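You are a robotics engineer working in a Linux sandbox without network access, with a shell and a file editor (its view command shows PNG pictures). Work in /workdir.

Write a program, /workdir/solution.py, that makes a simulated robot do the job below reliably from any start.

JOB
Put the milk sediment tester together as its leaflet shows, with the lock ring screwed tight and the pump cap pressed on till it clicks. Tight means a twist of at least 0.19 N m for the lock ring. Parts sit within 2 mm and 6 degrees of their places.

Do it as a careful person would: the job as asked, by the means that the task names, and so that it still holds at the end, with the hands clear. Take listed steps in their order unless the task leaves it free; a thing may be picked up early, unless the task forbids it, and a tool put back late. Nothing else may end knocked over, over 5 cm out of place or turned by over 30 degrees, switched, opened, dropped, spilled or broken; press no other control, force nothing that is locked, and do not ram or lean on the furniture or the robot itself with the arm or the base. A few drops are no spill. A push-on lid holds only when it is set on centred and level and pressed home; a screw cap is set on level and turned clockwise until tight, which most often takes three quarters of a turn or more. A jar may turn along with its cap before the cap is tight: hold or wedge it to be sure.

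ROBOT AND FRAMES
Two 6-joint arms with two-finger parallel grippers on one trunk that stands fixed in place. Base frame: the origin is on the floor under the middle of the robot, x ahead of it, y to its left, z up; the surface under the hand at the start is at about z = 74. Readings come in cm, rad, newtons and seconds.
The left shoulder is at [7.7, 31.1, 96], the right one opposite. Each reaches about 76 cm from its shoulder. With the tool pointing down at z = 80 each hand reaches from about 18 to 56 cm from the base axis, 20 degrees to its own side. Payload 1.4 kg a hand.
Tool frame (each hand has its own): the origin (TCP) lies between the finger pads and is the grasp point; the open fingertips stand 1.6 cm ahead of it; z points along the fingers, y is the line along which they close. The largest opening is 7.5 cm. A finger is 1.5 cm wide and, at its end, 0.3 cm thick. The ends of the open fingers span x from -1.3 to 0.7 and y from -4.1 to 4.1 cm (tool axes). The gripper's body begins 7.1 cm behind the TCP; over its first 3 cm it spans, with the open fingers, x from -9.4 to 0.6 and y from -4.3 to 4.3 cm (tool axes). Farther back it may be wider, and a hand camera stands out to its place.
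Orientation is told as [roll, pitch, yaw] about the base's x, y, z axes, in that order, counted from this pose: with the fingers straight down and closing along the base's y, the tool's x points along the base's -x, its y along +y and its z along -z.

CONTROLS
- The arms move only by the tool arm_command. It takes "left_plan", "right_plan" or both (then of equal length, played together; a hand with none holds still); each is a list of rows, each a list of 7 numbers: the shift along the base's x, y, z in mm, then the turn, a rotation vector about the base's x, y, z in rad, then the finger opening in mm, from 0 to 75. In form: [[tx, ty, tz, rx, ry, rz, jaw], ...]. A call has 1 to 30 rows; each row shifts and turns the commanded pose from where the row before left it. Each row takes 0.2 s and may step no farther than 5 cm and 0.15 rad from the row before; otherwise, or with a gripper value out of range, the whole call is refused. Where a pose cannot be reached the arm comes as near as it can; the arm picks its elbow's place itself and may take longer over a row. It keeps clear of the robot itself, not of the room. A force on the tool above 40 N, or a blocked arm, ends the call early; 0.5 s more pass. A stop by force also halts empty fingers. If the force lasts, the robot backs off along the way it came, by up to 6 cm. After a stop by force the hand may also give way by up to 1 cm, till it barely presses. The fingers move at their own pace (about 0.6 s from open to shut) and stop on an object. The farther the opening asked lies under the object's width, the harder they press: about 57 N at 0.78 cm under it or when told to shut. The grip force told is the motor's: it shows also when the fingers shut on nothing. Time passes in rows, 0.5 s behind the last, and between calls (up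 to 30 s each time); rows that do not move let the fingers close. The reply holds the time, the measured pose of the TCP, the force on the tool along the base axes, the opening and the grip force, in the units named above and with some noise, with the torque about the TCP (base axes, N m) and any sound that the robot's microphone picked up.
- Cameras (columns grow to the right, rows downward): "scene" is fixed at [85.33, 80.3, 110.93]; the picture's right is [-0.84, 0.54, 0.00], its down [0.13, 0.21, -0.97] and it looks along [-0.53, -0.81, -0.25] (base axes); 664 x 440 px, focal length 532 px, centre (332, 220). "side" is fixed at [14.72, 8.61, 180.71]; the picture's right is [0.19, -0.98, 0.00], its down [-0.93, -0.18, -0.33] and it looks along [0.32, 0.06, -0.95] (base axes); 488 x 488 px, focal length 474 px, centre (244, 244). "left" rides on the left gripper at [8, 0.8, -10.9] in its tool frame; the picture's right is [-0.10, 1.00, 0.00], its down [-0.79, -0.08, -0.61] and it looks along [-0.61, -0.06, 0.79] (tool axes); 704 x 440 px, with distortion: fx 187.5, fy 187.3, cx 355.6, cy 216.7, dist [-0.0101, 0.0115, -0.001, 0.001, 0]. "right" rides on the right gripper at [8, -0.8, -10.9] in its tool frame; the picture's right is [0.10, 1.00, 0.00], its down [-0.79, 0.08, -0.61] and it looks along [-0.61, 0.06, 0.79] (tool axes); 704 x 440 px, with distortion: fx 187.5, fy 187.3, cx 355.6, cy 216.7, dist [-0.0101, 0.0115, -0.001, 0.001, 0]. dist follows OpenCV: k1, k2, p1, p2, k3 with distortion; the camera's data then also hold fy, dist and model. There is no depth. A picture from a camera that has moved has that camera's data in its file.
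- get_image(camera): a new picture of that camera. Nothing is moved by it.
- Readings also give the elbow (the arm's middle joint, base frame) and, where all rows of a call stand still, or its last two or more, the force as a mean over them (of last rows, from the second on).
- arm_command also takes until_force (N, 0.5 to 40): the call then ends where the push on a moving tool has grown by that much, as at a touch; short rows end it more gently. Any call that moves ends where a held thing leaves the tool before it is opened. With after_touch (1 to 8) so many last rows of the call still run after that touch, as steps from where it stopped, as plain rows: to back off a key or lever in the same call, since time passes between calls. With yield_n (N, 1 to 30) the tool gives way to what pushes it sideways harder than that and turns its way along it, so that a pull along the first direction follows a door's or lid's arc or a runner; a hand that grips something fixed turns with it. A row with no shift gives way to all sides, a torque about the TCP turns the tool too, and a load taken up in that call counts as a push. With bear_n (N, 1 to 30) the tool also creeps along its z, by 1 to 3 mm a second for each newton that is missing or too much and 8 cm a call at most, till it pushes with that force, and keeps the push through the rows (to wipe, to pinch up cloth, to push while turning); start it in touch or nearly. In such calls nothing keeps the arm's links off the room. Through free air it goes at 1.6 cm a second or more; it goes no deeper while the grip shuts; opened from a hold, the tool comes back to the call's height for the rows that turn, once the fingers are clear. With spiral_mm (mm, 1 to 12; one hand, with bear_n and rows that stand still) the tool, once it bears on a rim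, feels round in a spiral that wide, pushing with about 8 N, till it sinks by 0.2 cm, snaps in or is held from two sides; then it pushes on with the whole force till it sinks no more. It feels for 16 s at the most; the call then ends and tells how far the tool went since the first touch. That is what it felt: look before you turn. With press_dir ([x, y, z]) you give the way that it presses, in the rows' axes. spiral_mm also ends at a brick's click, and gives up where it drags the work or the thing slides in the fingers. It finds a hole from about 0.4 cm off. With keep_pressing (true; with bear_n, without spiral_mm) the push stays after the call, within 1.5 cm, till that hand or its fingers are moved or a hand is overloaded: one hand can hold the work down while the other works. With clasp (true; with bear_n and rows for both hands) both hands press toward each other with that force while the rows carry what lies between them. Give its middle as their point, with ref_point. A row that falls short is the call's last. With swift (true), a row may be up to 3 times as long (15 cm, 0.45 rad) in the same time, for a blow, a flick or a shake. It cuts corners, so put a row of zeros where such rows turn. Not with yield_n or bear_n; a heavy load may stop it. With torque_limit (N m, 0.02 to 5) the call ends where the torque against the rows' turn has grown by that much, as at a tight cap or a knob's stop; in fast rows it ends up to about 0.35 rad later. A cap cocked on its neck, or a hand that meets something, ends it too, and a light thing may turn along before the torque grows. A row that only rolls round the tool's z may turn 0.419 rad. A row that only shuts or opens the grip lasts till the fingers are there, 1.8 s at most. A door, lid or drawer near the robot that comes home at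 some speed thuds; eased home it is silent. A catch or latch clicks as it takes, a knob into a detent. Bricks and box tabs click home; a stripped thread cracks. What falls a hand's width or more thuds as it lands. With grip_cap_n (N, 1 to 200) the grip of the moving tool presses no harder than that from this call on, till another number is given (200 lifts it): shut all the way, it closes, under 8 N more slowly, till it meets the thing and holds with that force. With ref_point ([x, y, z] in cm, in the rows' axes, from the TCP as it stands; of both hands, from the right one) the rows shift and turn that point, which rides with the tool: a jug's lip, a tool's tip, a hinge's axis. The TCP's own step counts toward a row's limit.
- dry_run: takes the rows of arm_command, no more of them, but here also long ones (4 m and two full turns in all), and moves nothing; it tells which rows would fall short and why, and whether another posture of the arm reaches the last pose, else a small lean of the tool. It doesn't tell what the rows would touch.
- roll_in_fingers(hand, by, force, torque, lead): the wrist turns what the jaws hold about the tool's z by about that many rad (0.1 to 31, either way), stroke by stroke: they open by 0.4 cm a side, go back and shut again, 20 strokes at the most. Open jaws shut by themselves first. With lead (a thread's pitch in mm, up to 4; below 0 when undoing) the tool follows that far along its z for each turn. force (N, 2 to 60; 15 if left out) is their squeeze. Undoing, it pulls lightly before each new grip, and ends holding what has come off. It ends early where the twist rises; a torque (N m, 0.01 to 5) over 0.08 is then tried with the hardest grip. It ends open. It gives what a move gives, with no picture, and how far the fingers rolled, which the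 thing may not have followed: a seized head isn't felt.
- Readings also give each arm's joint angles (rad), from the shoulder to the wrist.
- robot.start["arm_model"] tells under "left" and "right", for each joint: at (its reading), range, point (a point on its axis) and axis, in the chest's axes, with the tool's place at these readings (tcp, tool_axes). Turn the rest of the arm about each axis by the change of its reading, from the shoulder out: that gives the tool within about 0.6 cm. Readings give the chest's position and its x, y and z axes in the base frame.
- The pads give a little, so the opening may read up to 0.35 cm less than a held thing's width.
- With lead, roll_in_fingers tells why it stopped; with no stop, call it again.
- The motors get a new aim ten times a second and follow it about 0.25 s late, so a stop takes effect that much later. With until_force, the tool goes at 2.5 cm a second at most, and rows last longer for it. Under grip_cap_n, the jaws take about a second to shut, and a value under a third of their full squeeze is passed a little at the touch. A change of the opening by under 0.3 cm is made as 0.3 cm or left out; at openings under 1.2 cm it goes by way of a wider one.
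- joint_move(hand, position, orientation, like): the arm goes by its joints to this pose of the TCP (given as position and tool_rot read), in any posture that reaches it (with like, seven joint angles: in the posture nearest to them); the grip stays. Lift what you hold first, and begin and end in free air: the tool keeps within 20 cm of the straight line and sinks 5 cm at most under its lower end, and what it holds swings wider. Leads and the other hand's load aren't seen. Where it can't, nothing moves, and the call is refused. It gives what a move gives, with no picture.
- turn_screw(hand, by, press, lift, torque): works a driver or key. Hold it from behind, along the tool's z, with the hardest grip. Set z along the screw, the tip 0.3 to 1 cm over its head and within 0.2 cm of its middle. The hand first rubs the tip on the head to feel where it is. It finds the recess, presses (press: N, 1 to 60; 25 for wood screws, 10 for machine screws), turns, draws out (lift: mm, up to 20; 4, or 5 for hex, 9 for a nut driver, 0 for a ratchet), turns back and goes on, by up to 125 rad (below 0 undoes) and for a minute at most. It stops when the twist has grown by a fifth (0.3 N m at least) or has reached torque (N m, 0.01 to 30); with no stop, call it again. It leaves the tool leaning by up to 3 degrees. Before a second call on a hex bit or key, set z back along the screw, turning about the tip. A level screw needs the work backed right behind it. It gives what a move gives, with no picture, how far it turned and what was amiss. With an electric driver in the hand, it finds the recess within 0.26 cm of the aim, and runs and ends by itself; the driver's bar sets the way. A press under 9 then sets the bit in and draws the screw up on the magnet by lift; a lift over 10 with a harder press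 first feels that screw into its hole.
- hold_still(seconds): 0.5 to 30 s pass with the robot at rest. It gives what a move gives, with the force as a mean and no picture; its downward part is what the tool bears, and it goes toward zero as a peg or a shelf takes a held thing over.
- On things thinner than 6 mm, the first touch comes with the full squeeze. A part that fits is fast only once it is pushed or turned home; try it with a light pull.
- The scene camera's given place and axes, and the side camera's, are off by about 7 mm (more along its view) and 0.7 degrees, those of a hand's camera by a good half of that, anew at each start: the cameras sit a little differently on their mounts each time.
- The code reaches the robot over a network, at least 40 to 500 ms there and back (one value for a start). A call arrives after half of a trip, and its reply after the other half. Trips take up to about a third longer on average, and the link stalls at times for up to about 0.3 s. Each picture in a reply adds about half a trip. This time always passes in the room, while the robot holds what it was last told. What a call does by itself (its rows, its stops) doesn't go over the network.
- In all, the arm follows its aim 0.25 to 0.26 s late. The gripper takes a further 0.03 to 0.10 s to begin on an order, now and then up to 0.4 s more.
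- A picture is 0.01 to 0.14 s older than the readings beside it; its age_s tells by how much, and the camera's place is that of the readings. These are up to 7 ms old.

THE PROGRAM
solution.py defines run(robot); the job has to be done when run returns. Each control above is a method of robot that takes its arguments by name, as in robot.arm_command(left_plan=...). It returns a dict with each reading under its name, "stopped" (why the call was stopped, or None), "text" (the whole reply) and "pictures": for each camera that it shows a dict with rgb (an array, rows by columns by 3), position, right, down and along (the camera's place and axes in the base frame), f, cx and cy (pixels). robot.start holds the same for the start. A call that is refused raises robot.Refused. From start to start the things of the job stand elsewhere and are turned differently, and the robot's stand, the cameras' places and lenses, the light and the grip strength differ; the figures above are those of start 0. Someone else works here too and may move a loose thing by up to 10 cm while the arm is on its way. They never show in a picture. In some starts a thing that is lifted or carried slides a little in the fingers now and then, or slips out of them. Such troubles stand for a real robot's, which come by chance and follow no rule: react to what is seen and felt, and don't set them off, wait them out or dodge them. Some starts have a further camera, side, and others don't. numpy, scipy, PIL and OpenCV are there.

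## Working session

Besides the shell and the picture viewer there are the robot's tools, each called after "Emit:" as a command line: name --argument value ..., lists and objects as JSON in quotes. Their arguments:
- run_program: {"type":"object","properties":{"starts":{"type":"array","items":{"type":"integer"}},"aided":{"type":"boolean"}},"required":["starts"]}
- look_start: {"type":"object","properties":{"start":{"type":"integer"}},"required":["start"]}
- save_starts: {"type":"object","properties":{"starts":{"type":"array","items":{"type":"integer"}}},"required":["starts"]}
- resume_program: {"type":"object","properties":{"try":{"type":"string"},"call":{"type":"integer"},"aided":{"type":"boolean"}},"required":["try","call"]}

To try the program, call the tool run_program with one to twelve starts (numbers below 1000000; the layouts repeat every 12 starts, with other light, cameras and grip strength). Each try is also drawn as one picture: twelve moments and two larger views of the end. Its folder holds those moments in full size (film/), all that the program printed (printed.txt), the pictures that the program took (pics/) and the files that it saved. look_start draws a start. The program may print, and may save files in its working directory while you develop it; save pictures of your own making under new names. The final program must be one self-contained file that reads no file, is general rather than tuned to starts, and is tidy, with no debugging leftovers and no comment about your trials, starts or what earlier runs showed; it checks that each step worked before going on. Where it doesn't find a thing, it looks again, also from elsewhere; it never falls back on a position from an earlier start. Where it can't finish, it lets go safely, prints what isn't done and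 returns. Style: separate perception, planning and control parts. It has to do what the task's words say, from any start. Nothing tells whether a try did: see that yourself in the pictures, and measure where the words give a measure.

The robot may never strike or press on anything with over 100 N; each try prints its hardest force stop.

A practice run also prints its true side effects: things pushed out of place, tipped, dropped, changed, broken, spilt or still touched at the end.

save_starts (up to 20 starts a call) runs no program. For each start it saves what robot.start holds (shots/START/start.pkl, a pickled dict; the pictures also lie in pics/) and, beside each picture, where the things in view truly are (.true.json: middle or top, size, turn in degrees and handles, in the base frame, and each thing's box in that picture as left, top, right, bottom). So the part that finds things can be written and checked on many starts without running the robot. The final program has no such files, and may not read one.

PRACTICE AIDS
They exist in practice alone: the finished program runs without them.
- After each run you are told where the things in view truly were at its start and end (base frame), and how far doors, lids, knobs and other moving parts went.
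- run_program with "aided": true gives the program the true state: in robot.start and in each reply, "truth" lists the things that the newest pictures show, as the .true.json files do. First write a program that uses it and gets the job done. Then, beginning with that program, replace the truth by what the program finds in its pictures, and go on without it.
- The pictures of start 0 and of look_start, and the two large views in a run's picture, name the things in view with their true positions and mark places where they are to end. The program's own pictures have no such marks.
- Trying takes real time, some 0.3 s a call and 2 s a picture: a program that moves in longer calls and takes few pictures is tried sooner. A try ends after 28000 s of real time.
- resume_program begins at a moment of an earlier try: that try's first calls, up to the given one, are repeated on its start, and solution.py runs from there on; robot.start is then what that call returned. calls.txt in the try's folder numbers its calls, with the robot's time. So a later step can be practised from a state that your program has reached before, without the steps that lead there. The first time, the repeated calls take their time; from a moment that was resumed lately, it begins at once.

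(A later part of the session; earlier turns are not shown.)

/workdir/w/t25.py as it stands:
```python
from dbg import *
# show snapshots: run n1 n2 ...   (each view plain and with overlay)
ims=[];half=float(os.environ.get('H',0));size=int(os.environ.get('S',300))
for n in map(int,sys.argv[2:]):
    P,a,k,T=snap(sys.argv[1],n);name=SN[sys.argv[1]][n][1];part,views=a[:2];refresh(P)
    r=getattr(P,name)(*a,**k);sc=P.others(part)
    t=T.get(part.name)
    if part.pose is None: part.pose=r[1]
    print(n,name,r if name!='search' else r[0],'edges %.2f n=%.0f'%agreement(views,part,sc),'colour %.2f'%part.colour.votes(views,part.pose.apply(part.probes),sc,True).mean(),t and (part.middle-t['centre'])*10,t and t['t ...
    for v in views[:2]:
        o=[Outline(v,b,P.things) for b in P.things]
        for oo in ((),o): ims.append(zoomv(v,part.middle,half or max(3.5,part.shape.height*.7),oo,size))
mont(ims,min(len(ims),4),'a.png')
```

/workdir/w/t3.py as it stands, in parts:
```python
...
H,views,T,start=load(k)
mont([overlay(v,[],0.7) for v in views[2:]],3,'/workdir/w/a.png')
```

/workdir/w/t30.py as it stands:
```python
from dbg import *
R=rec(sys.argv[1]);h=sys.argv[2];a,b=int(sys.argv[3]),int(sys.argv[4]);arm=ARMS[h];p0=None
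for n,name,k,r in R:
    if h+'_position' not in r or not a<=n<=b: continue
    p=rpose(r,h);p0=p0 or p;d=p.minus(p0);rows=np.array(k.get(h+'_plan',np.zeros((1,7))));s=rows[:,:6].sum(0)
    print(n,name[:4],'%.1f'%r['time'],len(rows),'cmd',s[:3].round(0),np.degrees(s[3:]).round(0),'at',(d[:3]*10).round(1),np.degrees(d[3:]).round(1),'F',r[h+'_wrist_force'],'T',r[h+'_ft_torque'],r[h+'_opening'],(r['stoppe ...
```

```bash
cd /workdir; cut -c1-190 runs/046_start235/log.txt | sed -n 1,140p
```

```text
[46 78s] #1 calibrate [ 51.9  -10.01  73.96] True
[46 78s] #2 search filter pad 12 1.19 [42.94  3.96 76.24]  est-true [-0.5 -0.4  0.4] tilt 2/0
[46 78s] #3 search seal ring 12 1.16 [40.84 -7.37 74.05]  est-true [-0.5 -0.6  0.5] tilt 0/0
[46 78s] #4 search lock ring 12 1.01 [61.77 -4.03 73.96]  est-true [-1.8 -0.3  0.1] tilt 1/0
[46 78s] #5 search pump cap 12 1.27 [ 56.22 -30.76  76.35]  est-true [-1.4  0.   0.4] tilt 89/89
[46 78s] #6 search drain insert 12 1.13 [54.2  19.04 73.96]  est-true [-0.1 -0.6  0.1] tilt 1/0
[46 78s] #7 search tester barrel 12 1.15 [ 36.3  -18.12  74.05]  est-true [-0.9 -0.2  0.5] tilt 0/0
[46 78s] ==== checkpoint drain
[53 123s] #8 search sieve disc 14 1.24 [50.64  4.15 76.21]  est-true [-0.8 -0.5  0.1] tilt 2/0
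[53 123s] ==== checkpoint drain
[53 123s] PLAN drain insert cost 0.2 left hd -8 tilt 41 stage None
[60 147s] #9 track drain insert True 1.26  est-true [-0.5 -0.4  0.1] tilt 0/0
[63 151s] #10 track drain insert True 1.14  est-true [ 0.4 -0.2  0.1] tilt 0/0
[66 155s] #11 track drain insert True 1.08  est-true [ 1.1 -0.9  0.2] tilt 0/0
[68 160s] shut left 4.45
[70 163s] #12 held drain  1.04 off [ 21.5 291.3 -38. ] tilt 0.4/1  est-true [ 3.6 -1.9 -1.9] tilt 0/1 in hand [ 1.54 -0.03  2.93]
[78 174s] #13 held drain  0.96 off [-2.1  3.3 38.9] tilt 0.7/0 true off [-2.   3.  38.5] in hand [1.87 0.01 2.43]
[81 178s] #14 held drain  0.94 off [ 0.3  0.2 38.7] tilt 0.6/0 true off [ 0.   0.  38.5] in hand [1.86 0.   2.44]
[89 187s] #15 held drain  0.94 off [-0.1 -0.4 14.9] tilt 1.2/0 true off [ 0.  -1.  14.5] in hand [1.9  0.   2.44]
[99 199s] #16 held drain  0.91 off [ 0.2 -0.1  0.6] tilt 1.9/0 true off [ 0.  -1.   0.5] in hand [1.91 0.01 2.41]
[106 208s] #17 held drain  1.17 off [ 0.4 -1.1  0.1] tilt 0.2/0 true off [ 0.  -1.  -0.5] in hand [1.91 0.01 2.41]
[106 208s] ==== checkpoint sieve
[106 208s] PLAN sieve disc cost 0.2 right hd 40 tilt 27 stage None
[112 223s] #18 track sieve disc True 1.16  est-true [-1.1 -0.5  0.1] tilt 0/0
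[115 228s] #19 track sieve disc True 1.25  est-true [-1.2 -0.7  0.2] tilt 0/0
[119 233s] #20 track sieve disc True 1.25  est-true [-1.2 -0.9  0.3] tilt 0/0
[121 238s] shut right 3.38
[123 240s] #21 held sieve  1.21 off [-14.4 138.4 -33.8] tilt 0.4/1  est-true [-0.4 -0.8 -0.1] tilt 0/1 in hand [0.54 0.   2.16]
[131 256s] top merit 1.09
[133 256s] #22 held sieve  1.06 off [-2.8 -2.1 30.8] tilt 0.4/1 true off [-3. -2. 30.] in hand [0.55 0.   2.15]
[138 263s] #23 held sieve  1.01 off [-0.4 -1.4 29.6] tilt 0.2/1 true off [-1. -1. 29.] in hand [ 0.55 -0.01  2.14]
[146 273s] #24 held sieve  0.91 off [-0.3 -1.1  6.6] tilt 0.4/0 true off [-1. -1.  6.] in hand [ 0.56 -0.01  2.12]
[153 281s] #25 held sieve  0.85 off [ 0.4 -0.7  0.4] tilt 0.1/0 true off [0. 0. 0.] in hand [0.61 0.   2.08]
[160 290s] #26 held sieve  1.16 off [ 0.2 -0.3  0.1] tilt 1.3/0 true off [-1.  0.  0.] in hand [0.61 0.   2.08]
[160 290s] ==== checkpoint seal
[160 290s] PLAN seal ring cost 0.0 right hd 33 tilt 30 stage None
[167 305s] #27 track seal ring True 1.15  est-true [-0.1 -0.4 -0. ] tilt 0/0
[171 310s] #28 track seal ring True 1.18  est-true [ 0.1 -0.4  0. ] tilt 0/0
[177 318s] #29 track seal ring True 1.16  est-true [-0.1 -0.4  0.2] tilt 0/0
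[179 323s] shut right 4.33
[181 326s] #30 held seal r 1.16 off [-113.9   25.2  -55.5] tilt 1.1/0  est-true [-1.8 -0.8  1.1] tilt 1/0 in hand [ 0.59 -0.01  1.87]
[187 337s] top merit 0.95
[189 337s] #31 held seal r 1.05 off [ 2.8  1.2 32.7] tilt 2.9/3 true off [ 2.  1. 32.] in hand [0.59 0.01 2.2 ]
[192 342s] #32 held seal r 1.06 off [-0.  -1.2 32.4] tilt 0.1/1 true off [-1.  0. 32.] in hand [ 0.61 -0.01  2.17]
[199 350s] #33 held seal r 1.08 off [-0.1  0.2 10.6] tilt 0.2/0 true off [-1.  1. 10.] in hand [ 0.62 -0.03  2.13]
[206 358s] #34 held seal r 0.94 off [-0.1  0.4  1.3] tilt 0.4/0 true off [-1.  1.  1.] in hand [ 0.62 -0.02  2.13]
[213 367s] #35 held seal r 1.05 off [0.2 0.  0.1] tilt 0.2/0 true off [-1.  1.  0.] in hand [ 0.62 -0.02  2.13]
[213 367s] ==== checkpoint filter
[213 367s] PLAN filter pad cost 0.0 right hd 40 tilt 18 stage None
[220 382s] #36 track filter pad True 1.12  est-true [-0.4 -0.3  0. ] tilt 0/0
[223 387s] #37 track filter pad True 1.09  est-true [-2.6 -0.3 -0. ] tilt 0/0
[227 392s] #38 track filter pad True 1.01  est-true [-1.6  0.  -0.2] tilt 0/0
[229 397s] shut right 3.32
[231 399s] #39 held filter 0.76 off [-91.2 139.6 -44.7] tilt 0.7/1  est-true [-0.2  1.5 -2. ] tilt 1/1 in hand [0.19 0.04 1.98]
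[237 411s] top merit 0.90
[239 411s] #40 held filter 0.54 off [-4.2  1.6 37.3] tilt 2.1/1 true off [-5.  2. 37.] in hand [0.41 0.01 1.63]
[243 416s] #41 held filter 0.53 off [-0.2 -0.9 37.5] tilt 0.8/1 true off [-1.  0. 38.] in hand [0.4  0.02 1.66]
[251 426s] #42 held filter 0.63 off [-1.3 -1.4 11.3] tilt 0.9/2 true off [-2. -1. 11.] in hand [0.42 0.01 1.61]
[254 429s] #43 held filter 0.60 off [-1.1 -1.3 15.9] tilt 0.6/2 true off [-2. -1. 15.] in hand [0.42 0.01 1.59]
[258 434s] #44 held filter 0.68 off [ 0.9 -0.2 13.2] tilt 1.2/2 true off [ 0.  0. 13.] in hand [0.42 0.01 1.62]
[262 439s] #45 held filter 0.71 off [ 0.5  0.7 10. ] tilt 1.6/2 true off [ 0.  1. 10.] in hand [ 0.42 -0.    1.6 ]
[269 447s] #46 held filter 0.59 off [-3.3 -1.4 -0.3] tilt 11.3/180 true off [-98. -92. -87.] in hand [ 0.42 -0.    1.6 ]
[269 447s] filter pad: it does not sit properly
[269 447s] ==== checkpoint filter
[272 457s] shut left 0.0 ring -0.04
[295 489s] ==== checkpoint filter
[306 511s] #47 held filter 0.44 off [-3.   0.5 -1.2] tilt 5.2/180 true off [-98. -92. -87.] in hand [ 0.42 -0.    1.6 ]
[314 534s] #48 search filter pad 4 1.13 [ 42.11 -19.33  74.16]  est-true [-0.9 -1.5  1.5] tilt 6/180
[314 534s] ==== checkpoint filter
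[314 534s] PLAN filter pad cost 3.4 right hd -50 tilt 6 stage None
[320 546s] #49 track filter pad True 1.08  est-true [-0.1  0.3 -0.1] tilt 0/180
[323 551s] #50 track filter pad True 1.00  est-true [ 0.1  0.4 -0. ] tilt 0/180
[330 561s] #51 track filter pad True 0.97  est-true [ 0.3  0.4 -0.1] tilt 0/180
[332 565s] shut right 3.31
[334 568s] #52 held filter 0.69 off [-98.4 -93.3 -62.8] tilt 0.9/180  est-true [ 0.6 -1.5 -1.2] tilt 1/180 in hand [0.35 0.02 1.99]
[340 581s] top merit 0.09
[340 581s] filter pad: the seal ring is no longer in its place
[340 581s] ==== checkpoint seal
[340 581s] TRUE off drai [0 0 0] siev [   5 -482  -65] seal [ 318 -403  -63] filt [-3  2 35] test [-156  -81  -91] lock [100  60 -61] pump [   3 -208 -197]
[340 581s] END real 639s cpu 86s stack 2
```

```bash
cd /workdir/w; export OMP_NUM_THREADS=1 OPENBLAS_NUM_THREADS=1; python t30.py 046_start235 right 243 270; python t30.py 046_start235 left 269 296 | cut -c1-170; cat ../runs/046_start235/printed.txt | tail -30 | cut -c1-250; ls ../runs/046_start235/im | tr '\n' ' '
```

```text
244 arm_ 419.5 3 cmd [ 0.  1. -6.] [0. 0. 0.] at [0. 0. 0.] [0. 0. 0.] F [2.3, 0.3, 0.6] T [-0.04, 0.0, -0.04] 3.32 
245 arm_ 420.8 3 cmd [-1.  0. -6.] [0. 0. 0.] at [-1.2  0.2 -6.3] [-0.  0. -0.] F [1.2, 0.9, 0.2] T [0.01, 0.02, -0.02] 3.32 
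246 arm_ 422.1 3 cmd [-0.  0. -6.] [0. 0. 0.] at [ -0.7   0.1 -10.2] [ 0.1 -0.2  0.1] F [-0.2, 0.4, -0.2] T [-0.01, 0.0, -0.04] 3.32 
247 arm_ 423.4 3 cmd [-1.  0. -5.] [0. 0. 0.] at [ -1.5   0.4 -13.9] [ 0.1 -0.2  0.1] F [0.1, 1.1, 1.0] T [-0.03, 0.04, -0.02] 3.32 
248 arm_ 424.7 3 cmd [-0.  0. -4.] [0. 0. 0.] at [ -1.1   1.2 -18.9] [ 0.2 -0.2  0.2] F [0.0, -0.4, 0.8] T [-0.02, 0.0, 0.0] 3.32 
249 arm_ 426.0 3 cmd [-1.  0. -3.] [0. 0. 0.] at [ -3.1   0.8 -23.4] [ 0.  -0.   0.1] F [-0.5, -1.0, 0.0] T [0.0, -0.01, 0.02] 3.32 
252 arm_ 429.4 3 cmd [0. 0. 8.] [0. 0. 0.] at [ -2.9   1.  -18.6] [0.1 0.1 0.1] F [0.1, 0.8, -0.8] T [0.01, 0.0, -0.04] 3.32 
255 arm_ 432.7 3 cmd [ 1.  1. -3.] [0. 0. 0.] at [ -2.7   1.3 -18.8] [-0.   0.1  0.2] F [-2.4, -1.2, -0.2] T [-0.04, -0.02, -0.01] 3.32 
256 arm_ 433.9 3 cmd [ 1.  1. -4.] [0. 0. 0.] at [ -0.8   2.1 -21.5] [ 0.1 -0.1  0.2] F [0.6, 0.1, 0.8] T [-0.04, -0.02, 0.03] 3.32 
259 arm_ 437.3 3 cmd [-1.  0. -3.] [0. 0. 0.] at [ -1.1   2.3 -22.8] [ 0.2 -0.2  0.2] F [0.8, -0.2, 0.4] T [0.0, 0.04, 0.08] 3.32 
260 arm_ 438.6 3 cmd [-1.  0. -1.] [0. 0. 0.] at [ -1.3   3.2 -24.4] [ 0.2 -0.2  0.2] F [0.7, 0.7, 0.5] T [0.02, 0.07, 0.03] 3.32 
263 arm_ 441.5 3 cmd [0. 0. 0.] [0. 0. 0.] at [ -1.2   3.9 -23.8] [ 0.2 -0.3  0.2] F [-0.4, -1.0, 0.4] T [0.05, -0.01, 0.01] 3.72 
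264 hold 442.7 1 cmd [0. 0. 0.] [0. 0. 0.] at [ -1.2   3.9 -23.8] [ 0.2 -0.3  0.2] F [-2.2, -0.8, 0.6] T [-0.03, 0.01, 0.03] 3.72 
265 arm_ 444.0 3 cmd [ 0.  0. 10.] [0. 0. 0.] at [ -3.1   2.9 -20.2] [-0.1  0.3  0.1] F [-1.5, -0.4, -0.1] T [0.02, -0.01, 0.01] 3.72 
266 arm_ 446.1 7 cmd [-7. -4. 39.] [0. 0. 0.] at [-10.3  -1.   15.2] [-0.3  0.6  0. ] F [-0.2, 0.1, -1.0] T [0.0, 0.02, -0.01] 3.72 
267 hold 447.4 1 cmd [0. 0. 0.] [0. 0. 0.] at [-10.2  -1.   15.3] [-0.3  0.6  0. ] F [0.2, 0.2, -1.6] T [0.01, -0.03, -0.02] 3.72 
270 arm_ 453.1 16 cmd [-217. -230.   94.] [ -1.  10. -35.] at [-223.7 -229.3  114.9] [ -0.8   9.6 -34.2] F [1.4, -0.5, 0.3] T [0.0, -0.05, 0.0] 3.72 
270 arm_ 453.1 1 cmd [0. 0. 0.] [0. 0. 0.] at [0. 0. 0.] [0. 0. 0.] F [-0.8, 1.1, 0.2] T [0.03, 0.02, -0.03] 1.63 
271 arm_ 455.6 5 cmd [0. 0. 0.] [0. 0. 0.] at [ 0.8 -0.4  1. ] [-0.1 -0.3  0.4] F [-1.2, -0.1, 0.4] T [0.02, 0.04, -0.03] 0.0 
272 hold 456.8 1 cmd [0. 0. 0.] [0. 0. 0.] at [ 0.8 -0.4  1. ] [-0.1 -0.3  0.4] F [-1.2, 0.6, -0.1] T [0.02, 0.02, 0.02] 0.0 
273 arm_ 459.6 10 cmd [ -36. -119.  -35.] [ 12.  19. -24.] at [ -33.6 -119.7  -34.6] [ 11.4  18.  -23.9] F [-0.6, 2.6, 0.7] T [-0.06, -0.02, 0.01] 0.0 
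274 hold 460.8 1 cmd [0. 0. 0.] [0. 0. 0.] at [ -33.6 -119.7  -34.6] [ 11.4  18.  -23.9] F [-2.4, 2.7, 0.1] T [-0.05, -0.01, 0.01] 0.0 
276 arm_ 462.6 3 cmd [-1. -1. -6.] [0. 0. 0.] at [ -33.5 -120.2  -37.3] [ 11.3  17.8 -23.9] F [-2.6, 3.0, 0.8] T [0.04, -0.02, 0.04] 0.0 
277 arm_ 464.1 3 cmd [-1. -0. -6.] [0. 0. 0.] at [ -34.2 -119.8  -44.7] [ 11.4  18.1 -23.9] F [-4.8, 4.6, 0.7] T [-0.01, -0.01, 0.03] 0.0 
278 arm_ 465.4 3 cmd [-0. -1. -5.] [0. 0. 0.] at [ -34.9 -121.2  -49.1] [ 11.4  18.1 -24. ] F [0.9, -0.2, 0.4] T [0.03, -0.02, 0.03] 0.0 
279 arm_ 466.7 3 cmd [ 0.  0. -4.] [0. 0. 0.] at [ -35.2 -120.1  -53.6] [ 11.4  18.1 -24. ] F [3.8, -3.6, 0.4] T [0.06, 0.05, 0.04] 0.0 
280 arm_ 468.0 3 cmd [ 1. -0. -3.] [0. 0. 0.] at [ -34.8 -121.1  -55.1] [ 11.4  18.  -24. ] F [0.5, -0.3, 0.4] T [0.03, 0.01, 0.03] 0.0 
281 arm_ 469.3 3 cmd [ 0.  0. -2.] [0. 0. 0.] at [ -34.1 -121.1  -57.6] [ 11.4  18.  -24. ] F [-0.2, 0.0, 0.4] T [0.03, 0.0, 0.02] 0.0 
282 arm_ 470.6 3 cmd [-0.  1. -2.] [0. 0. 0.] at [ -34.7 -120.1  -60. ] [ 11.4  18.1 -24. ] F [0.6, -0.4, 0.7] T [0.03, 0.03, 0.01] 0.0 
283 arm_ 471.9 3 cmd [ 0.  0. -1.] [0. 0. 0.] at [ -34.8 -120.2  -60.5] [ 11.4  18.  -24.1] F [0.5, -0.5, 1.0] T [0.03, 0.02, 0.03] 0.0 
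284 arm_ 473.2 3 cmd [ 1.  0. -2.] [0. 0. 0.] at [ -34.2 -120.5  -61.6] [ 11.3  17.9 -23.9] F [-0.5, 0.4, 0.7] T [0.02, 0.05, 0.01] 0.0 
285 arm_ 474.5 3 cmd [ 0.  0. -1.] [0. 0. 0.] at [ -34.  -119.6  -64.6] [ 11.4  18.1 -24.1] F [-1.4, 0.5, 0.6] T [0.03, 0.0, 0.04] 0.0 
286 arm_ 475.8 3 cmd [ 0.  0. -3.] [0. 0. 0.] at [ -34.1 -120.2  -66.6] [ 11.3  18.  -24.1] F [0.3, -1.0, 1.4] T [0.03, 0.04, 0.03] 0.0 
287 arm_ 477.1 3 cmd [3. 1. 2.] [0. 0. 0.] at [ -33.4 -118.5  -68.3] [ 11.5  18.2 -24.2] F [-1.6, 0.9, -0.1] T [0.02, -0.01, 0.0] 0.0 
288 arm_ 478.4 3 cmd [3. 1. 3.] [0. 0. 0.] at [ -29.9 -116.3  -66.6] [ 11.4  18.1 -24.1] F [-2.2, 2.1, 0.3] T [-0.03, -0.03, 0.02] 0.0 
289 arm_ 479.8 3 cmd [ 0. -1.  2.] [0. 0. 0.] at [ -29.1 -117.5  -63.8] [ 11.4  18.1 -24.1] F [-2.1, 1.4, 0.4] T [-0.01, -0.03, 0.03] 0.0 
290 arm_ 481.1 3 cmd [-1.  0. -1.] [0. 0. 0.] at [ -29.3 -117.7  -63.8] [ 11.4  18.1 -24.1] F [-0.4, -0.2, 0.3] T [0.04, -0.02, 0.0] 0.0 
291 arm_ 482.4 3 cmd [-1.  0. -1.] [0. 0. 0.] at [ -29.3 -117.7  -63.8] [ 11.4  18.1 -24.1] F [0.8, -0.3, 0.3] T [0.0, -0.01, 0.02] 0.0 
292 arm_ 483.6 3 cmd [-1.  0. -1.] [0. 0. 0.] at [ -30.3 -117.3  -65.8] [ 11.5  18.2 -24.2] F [1.0, -1.4, 1.1] T [0.01, 0.0, 0.02] 0.0 
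293 arm_ 484.9 3 cmd [0. 0. 0.] [0. 0. 0.] at [ -30.3 -117.3  -65.9] [ 11.5  18.2 -24.2] F [1.0, -1.3, -0.4] T [-0.02, 0.05, -0.03] 0.0 
294 arm_ 486.4 3 cmd [0. 0. 6.] [0. 0. 0.] at [ -32.1 -115.   -67.2] [ 11.8  18.9 -24.2] F [0.3, -0.8, -0.9] T [0.01, 0.03, 0.03] 0.0 
295 arm_ 488.9 9 cmd [-0.  0. 40.] [-0. -0. -0.] at [ -32.1 -115.1  -28.1] [ 11.7  18.8 -24.2] F [-0.4, 0.2, -0.9] T [0.0, -0.04, -0.01] 0.0 
296 arm_ 490.4 3 cmd [0. 0. 0.] [0. 0. 0.] at [ -32.2 -115.8  -26.5] [ 11.9  18.7 -24.1] F [-0.8, 0.4, -0.4] T [-0.02, -0.04, 0.02] 1.5 
[340] filter pad: the seal ring is no longer in its place
Traceback (most recent call last):
  File "solution.py", line 2542, in _run
    try: A.run()
         ~~~~~^^
  File "solution.py", line 2424, in run
    self.assemble()
    ~~~~~~~~~~~~~^^
  File "solution.py", line 2407, in assemble
    self.advance()
    ~~~~~~~~~~~~^^
  File "solution.py", line 2477, in g
    r=f(self,*a,**k)
  File "solution.py", line 2380, in advance
    self.free_hands()
    ~~~~~~~~~~~~~~~^^
  File "solution.py", line 2372, in free_hands
    self.put_away(hand)
    ~~~~~~~~~~~~~^^^^^^
  File "solution.py", line 2356, in put_away
    hand.glide(hand.pose.shifted(UP * max(3, at_tester * (entry_rise(place, part) - offset[2]))))
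                                                          ~~~~~~~~~~^^^^^^^^^^^^^
  File "solution.py", line 1630, in entry_rise
    return place.thing(gate.mate).pose.p[2] + gate.height + 2.5 - place.seat_of(part).p[2]
           ~~~~~~~~~~~^^^^^^^^^^^
  File "solution.py", line 1243, in thing
    return next(thing for thing in self.things if thing.shape is shape)
StopIteration
[340] TRUE off drai [0 0 0] siev [   5 -482  -65] seal [ 318 -403  -63] filt [-3  2 35] test [-156  -81  -91] lock [100  60 -61] pump [   3 -208 -197]
[340] END real 639s cpu 86s stack 2
0_left.png 0_right.png 105_left.png 106_right.png 112_right.png 115_right.png 119_right.png 11_left.png 123_right.png 130_left.png 131_right.png 132_right.png 133_left.png 137_right.png 138_left.png 145_right.png 146_left.png 14_left.png 152_right.png 153_left.png 159_right.png 160_left.png 167_right.png 171_right.png 177_right.png 17_left.png 181_right.png 186_left.png 187_right.png 188_right.png 189_left.png 191_right.png 192_left.png 198_right.png 199_left.png 205_right.png 206_left.png 20_left.png 212_right.png 213_left.png 220_right.png 223_right.png 227_right.png 231_right.png 236_left.png 237_right.png 238_right.png 239_left.png 23_left.png 242_right.png 243_left.png 250_right.png 251_left.png 253_right.png 254_left.png 257_right.png 258_left.png 261_right.png 262_left.png 268_right.png 269_left.png 26_left.png 275_left.png 300_left.png 306_right.png 30_right.png 310_left.png 314_right.png 320_right.png 323_right.png 330_right.png 334_right.png 339_left.png 33_right.png 340_right.png 36_right.png 39_right.png 3_left.png 42_right.png 45_right.png 49_left.png 53_right.png 60_left.png 63_left.png 66_left.png 70_left.png 75_right.png 76_left.png 77_left.png 78_right.png 7_right.png 80_left.png 81_right.png 88_left.png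 89_right.png 98_left.png 99_right.png 
```

```bash
cd /workdir/w; cat dbg.py | head -60; cat > crop.py <<'E'
import sys,cv2,numpy as np
# crop.py RUN name:cx,cy,half ...  -> a.png
ims=[]
for a in sys.argv[2:]:
    n,_,c=a.partition(':');im=cv2.imread('/workdir/runs/%s/im/%s.png'%(sys.argv[1],n))
    if c:
        x,y,h=map(int,c.split(','));im=cv2.getRectSubPix(im,(2*h,2*h),(x,y));im=cv2.resize(im,(400,400),interpolation=cv2.INTER_CUBIC)
    else: im=cv2.resize(im,(640,400))
    cv2.putText(im,n,(3,15),0,.5,(0,0,255),1);ims.append(im)
w=max(i.shape[1] for i in ims);k=3 if w==400 else 2
ims=[np.pad(i,((0,0),(0,w-i.shape[1]),(0,0))) for i in ims]
while len(ims)%k: ims.append(ims[0]*0)
cv2.imwrite('/workdir/w/a.png',np.vstack([np.hstack(ims[i:i+k]) for i in range(0,len(ims),k)]))
E
S=330 H=3.2 python t25.py 046_start235 44 45 46
```

```text
from lib import *
import time
exec(compile(open('/workdir/w/hooks.py').read(),'hooks','exec'))
_CONST={id(v):k for k,v in list(globals().items()) if isinstance(v,(Turned,Group,Colour)) or k=='_new'}
def records(f):
    out=[]
    with open(f,'rb') as fh:
        while True:
            try: out.append(pickle.load(fh))
            except (EOFError,pickle.UnpicklingError): return out
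def rundir(r): return glob.glob(f'/workdir/runs/{r}')[0]
SN={}
def snap(r,n):
    if r not in SN: SN[r]={s[0]:s for s in records(rundir(r)+'/snaps.pkl')}
    s=SN[r][n];P,a,k=_loads(s[2]);return P,a,k,s[3]
def rec(r): return records(rundir(r)+'/rec.pkl')
START=pickle.load(open('/workdir/shots/5/start.pkl','rb'))
ARMS={n:Arm(START['arm_model'][n],np.array(START['chest position'])) for n in HANDS}
def rpose(r,n):
    roll,pitch,yaw=r[n+'_tool_rot'];return Pose(r[n+'_position'],tool_axes(yaw,-pitch,roll))
S_=_S;loads=_loads
import os
def refresh(P):
    P.__dict__.setdefault('borders',{1:39.,-1:39.})
    fresh={p.name:p for p in parts_in_order()}
    for p in P.parts:
        for k in('grip','gates','clarity','core','probes','colour'): setattr(p,k,getattr(fresh[p.name],k))
        p.__dict__.setdefault('doubt',0.15)
44 track_held True edges 0.51 n=77 colour 0.68 [-0.14 -0.38 -0.15] 2
45 track_held True edges 0.54 n=77 colour 0.69 [-0.51 -0.48 -0.38] 2
46 inspect 0.58733605631858 edges 0.58 n=31 colour 0.25 [94.12 90.48 86.28] 180
```

View /workdir/w/a.png

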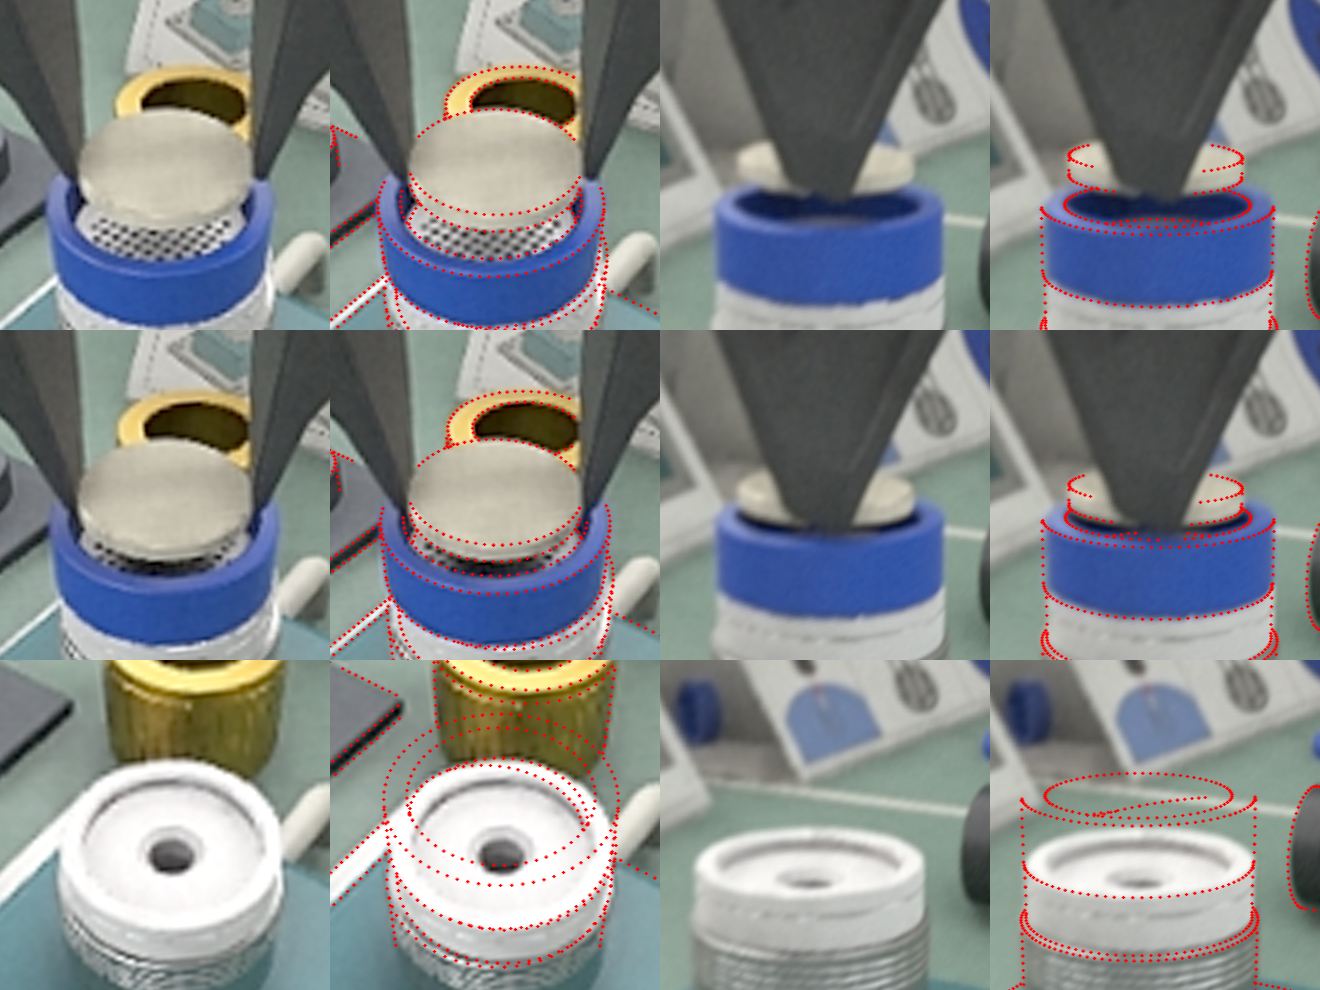

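```bash
cd /workdir; cut -c1-170 runs/046_start227/log.txt | grep -v "search" | sed -n 20,75p
```

```text
[142 283s] #21 track sieve disc True 0.80  est-true [-0.7  0.8 -1.6] tilt 47/48
[147 290s] #22 track sieve disc True 0.83  est-true [-0.6  0.9 -1.5] tilt 47/48
[149 295s] shut right 3.4
[151 298s] #23 held sieve  0.80 off [-39.1 142.5 -37.7] tilt 35.9/36  est-true [ 0.4 -0.1  0.8] tilt 36/36 in hand [0.59 0.03 2.  ]
[157 313s] top merit 1.19
[159 313s] #24 held sieve  0.98 off [-1.9 -1.5 31.6] tilt 0.6/1 true off [-1. -1. 31.] in hand [0.61 0.02 1.96]
[168 327s] #25 held sieve  0.91 off [0.5 0.2 7.9] tilt 0.5/1 true off [1. 1. 8.] in hand [0.63 0.02 1.91]
[172 332s] #26 held sieve  1.04 off [0.8 0.5 3.7] tilt 0.5/0 true off [2. 1. 3.] in hand [0.63 0.01 1.91]
[179 342s] #27 held sieve  0.93 off [-0.3 -0.4  0.8] tilt 0.7/0 true off [0. 0. 0.] in hand [0.63 0.01 1.91]
[179 342s] ==== checkpoint seal
[179 342s] PLAN seal ring cost 0.1 right hd 50 tilt 35 stage None
[185 358s] #28 track seal ring True 1.15  est-true [-0.8  1.   0.2] tilt 0/0
[188 363s] #29 track seal ring True 1.10  est-true [-0.8  0.7  0.1] tilt 0/0
[193 370s] #30 track seal ring True 1.07  est-true [-1.4  0.6  0.1] tilt 0/0
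[195 375s] shut right 4.33
[197 378s] #31 held seal r 1.08 off [-67.9 262.1 -62. ] tilt 0.3/1  est-true [-0.5  1.9 -0.6] tilt 0/1 in hand [0.53 0.01 1.84]
[203 391s] top merit 0.98
[205 391s] #32 held seal r 1.12 off [-3.1  3.4 34.6] tilt 1.4/1 true off [-3.  5. 34.] in hand [ 0.63 -0.02  1.66]
[211 401s] #33 held seal r 1.14 off [ 0.8  0.3 36.1] tilt 1.0/1 true off [ 1.  1. 35.] in hand [ 0.63 -0.02  1.64]
[219 412s] #34 held seal r 1.17 off [ 1.7 -0.1 10.5] tilt 0.6/0 true off [ 2.  1. 10.] in hand [ 0.64 -0.01  1.61]
[235 434s] #35 held seal r 0.90 off [1.9 1.4 4.4] tilt 9.4/11 true off [3. 3. 4.] in hand [ 0.72 -0.    1.36]
[238 438s] #36 held seal r 0.95 off [-0.6  0.4  5.2] tilt 10.5/12 true off [1. 2. 4.] in hand [ 0.77 -0.01  1.3 ]
[242 443s] #37 held seal r 1.16 off [ 2.3  1.1 14.8] tilt 11.0/11 true off [ 1.  0. 14.] in hand [ 0.64 -0.04  1.5 ]
[247 451s] #38 held seal r 1.12 off [ 2.4 -1.4 17. ] tilt 0.3/1 true off [ 2. -1. 17.] in hand [ 0.65 -0.05  1.49]
[251 456s] #39 held seal r 1.09 off [ 1.1  0.5 11.2] tilt 0.2/1 true off [ 1.  1. 11.] in hand [ 0.68 -0.04  1.41]
[263 472s] #40 held seal r 1.09 off [3.1 1.3 0.7] tilt 1.3/1 true off [3. 2. 0.] in hand [ 0.65 -0.04  1.47]
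[269 480s] #41 held seal r 1.08 off [1.3 0.5 1.2] tilt 0.9/1 true off [1. 1. 1.] in hand [ 0.66 -0.03  1.45]
[272 484s] #42 held seal r 1.06 off [1.  0.2 1.2] tilt 0.9/1 true off [1. 1. 1.] in hand [ 0.66 -0.04  1.45]
[281 496s] #43 held seal r 1.06 off [0.4 0.5 1.5] tilt 0.6/1 true off [1. 1. 1.] in hand [ 0.63 -0.04  1.49]
[288 506s] #44 held seal r 1.11 off [0.6 0.6 0.4] tilt 1.1/0 true off [1. 1. 0.] in hand [ 0.63 -0.04  1.49]
[288 506s] ==== checkpoint filter
[288 506s] PLAN filter pad cost 0.0 right hd 40 tilt 18 stage None
[295 523s] #45 track filter pad True 1.09  est-true [-1.5  0.8 -0. ] tilt 0/0
[298 528s] #46 track filter pad True 1.06  est-true [-0.6  0.7 -0.1] tilt 0/0
[309 545s] #47 track filter pad True 0.94  est-true [-1.   1.2 -0.3] tilt 0/0
[311 550s] shut right 3.28
[313 553s] #48 held filter 0.69 off [-92.  139.7 -39.1] tilt 1.8/0  est-true [-1.5  0.5  0.4] tilt 2/0 in hand [0.43 0.01 1.97]
[319 564s] top merit 0.94
[321 564s] #49 held filter 0.61 off [ 1.3  2.2 37.5] tilt 1.5/2 true off [ 1.  3. 37.] in hand [0.4  0.   2.03]
[330 579s] #50 held filter 0.95 off [ 2.4  0.4 12.7] tilt 2.3/3 true off [ 2.  1. 12.] in hand [ 0.39 -0.    2.05]
[334 584s] #51 held filter 0.63 off [ 0.3 -0.5  6.3] tilt 2.5/2 true off [0. 0. 6.] in hand [0.41 0.01 2.09]
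[341 594s] #52 held filter 0.44 off [ 1.3 -0.7  3.8] tilt 11.9/0 true off [  0.   1. -10.] in hand [0.41 0.01 2.09]
[341 594s] filter pad: it is not on the tester
[341 594s] ==== checkpoint filter
[351 621s] #53 held filter 0.54 off [ 2.3 -3.3  1.9] tilt 13.3/0 true off [  0.   1. -10.] in hand [0.41 0.01 2.09]
[351 621s] ==== checkpoint filter
[353 627s] shut right 0.02 ring -0.06
[376 661s] ==== checkpoint filter
[386 687s] #54 held filter 0.47 off [3.1 0.2 6.1] tilt 9.3/0 true off [ -1.   2. -10.] in hand [0.41 0.01 2.09]
[483 1222s] filter pad: it was not found
[483 1222s] ==== checkpoint filter
[491 1271s] #68 held filter 0.49 off [4.2 3.1 4.6] tilt 1.9/0 true off [ -1.   2. -10.] in hand [0.41 0.01 2.09]
[587 1810s] filter pad: it was not found
[587 1810s] ==== checkpoint filter
[595 1857s] #82 held filter 0.49 off [3.2 0.2 5.8] tilt 8.3/0 true off [ -1.   2. -10.] in hand [0.41 0.01 2.09]
[698 2375s] filter pad: it was not found
```

```bash
cd /workdir; sed -n 230,365p src/b_models.py | grep -n "class Gripper" -A62
```

```text
26:class Gripper:
27-    """The hand at one opening, in its tool frame."""
28-    CORNER = np.array([0.6, 0.0, 1.6])  # of a fingertip, on the side of the camera
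29-    TIP = np.array([0.55, 0.0, 1.75])  # where the shut fingers touch
30-    REACH = np.array([(0.92, 0, 1.68), (-0.9, 0, 1.68)])  # the fingertips' corners, with a margin
31-    GRASP = np.array([(0, 0, 1, 1.6), (1, 0, 0, 0.6), (-0.77, 0, 0.64, 1.52), (0, 1, 0, 0.4), (0, -1, 0, 0.4)])  # planes round where they pinch
32-    OUTLINE = ([(0.6, 0.29, 1.5), (0.6, 0.51, 0.3), (0.6, 0.67, -0.7), (0.6, 1.0, -1.7), (0.6, 2.22, -4.6)],
33-               [(-0.6, 0.02, 1.5), (-1.23, 0.01, 0.8), (-1.98, 0.03, 0), (-4.68, 0.21, -3)],
34-               [(0.6, 0.06, 1.6), (0.6, 0.18, 1.6)])  # of a finger: its outer edge, its inner edge and its tip
35-    FINGER = np.vstack([beads((0.48, 0, 1.6, 0.12), (0.3, 0, -0.7, 0.3), (-0.6, 0, -5.6, 1.2), (-8.2, 0, -5.9, 1.2)),
36-                        beads((0, 0, 1.6, 0.12), (-0.6, 0, 1.6, 0.12), (-2.4, 0, -0.8, 0.3), (-5.6, 0, -4.2, 0.8)),
37-                        beads((-0.8, 0, 0, 0.25), (-3.0, 0, -4.0, 0.9))])
38-    BODY = np.vstack([*(beads((-0.9, y, -8.3, 1.5), (-7.9, y, -8.3, 1.5)) for y in (-3, 0, 3)),
39-                      beads((-4.4, 0, -12, 3), (-4.4, 0, -17, 3)),
40-                      beads((0, 0, -12, 0.7), (7, 0, -12, 0.7)), [(8.7, 0, -11.8, 1.7)]])
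41-
42-    def __init__(self, opening):
43-        self.half = h = opening / 2
44-        tip = box_corners((-0.65, 0, 1.55), (0.6, 0.28, 1.6))
45-        neck = box_corners((-2.7, 0.05, -0.75), (0.6, 0.68, -0.7))
46-        root = [(-5.5, 0.2, -3.7), *box_corners((-9.2, 0.2, -7), (0.6, 2.5, -5.2))]
47-        self.pieces = [Convex((np.array(piece) + (0, h, 0)) * (1, side, 1)) for piece in ([*tip, *neck], [*neck, *root]) for side in (1, -1)]
48-        self.pieces += [Convex(box_corners((-9.4, -4.6, -9.5), (0.7, 4.6, -5.7))), Convex(box_corners((-7.3, -3, -22), (-1.5, 3, -9)))]
49-        finger = self.FINGER + np.outer(h + self.FINGER[:, 3], (0, 1, 0, 0))
50-        self.spheres = np.vstack([finger, finger * (1, -1, 1, 1), self.BODY])
51-        self.spheres[:, 3] += np.minimum(0.07 * norm(self.spheres[:, [0, 2]] - (0, 1.6), axis=1), 0.8)
52-
53-    def hides(self, X, eye, margin=0.1):
54-        return np.any([piece.hides(X, eye, margin) for piece in self.pieces], 0)
55-
56-    def edges(self, eye, spacing):
57-        """The fingers' outline as the hand's own camera sees it."""
58-        lines = [(np.array(line) + (0, self.half, 0)) * (1, side, 1) for line in self.OUTLINE for side in (1, -1)]
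59-        return np.vstack([line_edge(a, b, spacing) for line in lines for a, b in zip(line, line[1:])])
60-
61-
62-class Arm:
63-    """Kinematics of one arm: a swivel, three parallel hinges, a sideways hinge and a roll."""
64-    STIFFNESS = np.array([80, 80, 80, 10, 10, 10.0])  # N m per rad
65-
66-    def __init__(self, model, chest):
67-        used = [0, 1, 3, 4, 5, 6]
68-        at, point = np.array(model["at"])[used], np.array(model["point"])[used] + chest
69-        self.limits = np.array(model["range"])[used]
70-        self.base = point[0] * (1, 1, 0)
71-        tool = Pose(np.array(model["tcp"]) + chest, orthonormal(np.array(model["tool_axes"]).T))
72-        wrist = point[5] + ((point[4] - point[5]) @ tool.axis) * tool.axis
73-        self.wrist_in_tool = tool.local(wrist)
74-        chain = np.array([((p - self.base) @ level(heading_of(wrist - self.base)), p[2]) for p in (*point[1:4], wrist)])
75-        self.shoulder, links = chain[0], np.diff(chain, axis=0)
76-        self.lengths = norm(links, axis=1)
77-        self.slants = wrapped(np.arctan2(*links.T) - np.cumsum(at[1:4]))
78-
79-    def joint_points(self, q):
80-        """Shoulder, elbow, the wrist's hinge and the wrist's middle."""
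81-        angles = np.cumsum(q[..., 1:4], -1) + self.slants
82-        links = self.lengths[:, None] * np.stack([np.sin(angles), np.cos(angles)], -1)
83-        chain = self.shoulder + np.concatenate([0 * links[..., :1, :], np.cumsum(links, -2)], -2)
84-        return self.base + chain[..., :1] * level(q[..., :1]) + chain[..., 1:] * UP
85-
86-    def hinge_axes(self, q):
87-        return axis_rot(2, q[..., 0]) @ axis_rot(1, q[..., 1:4].sum(-1) - np.pi)
88-
```

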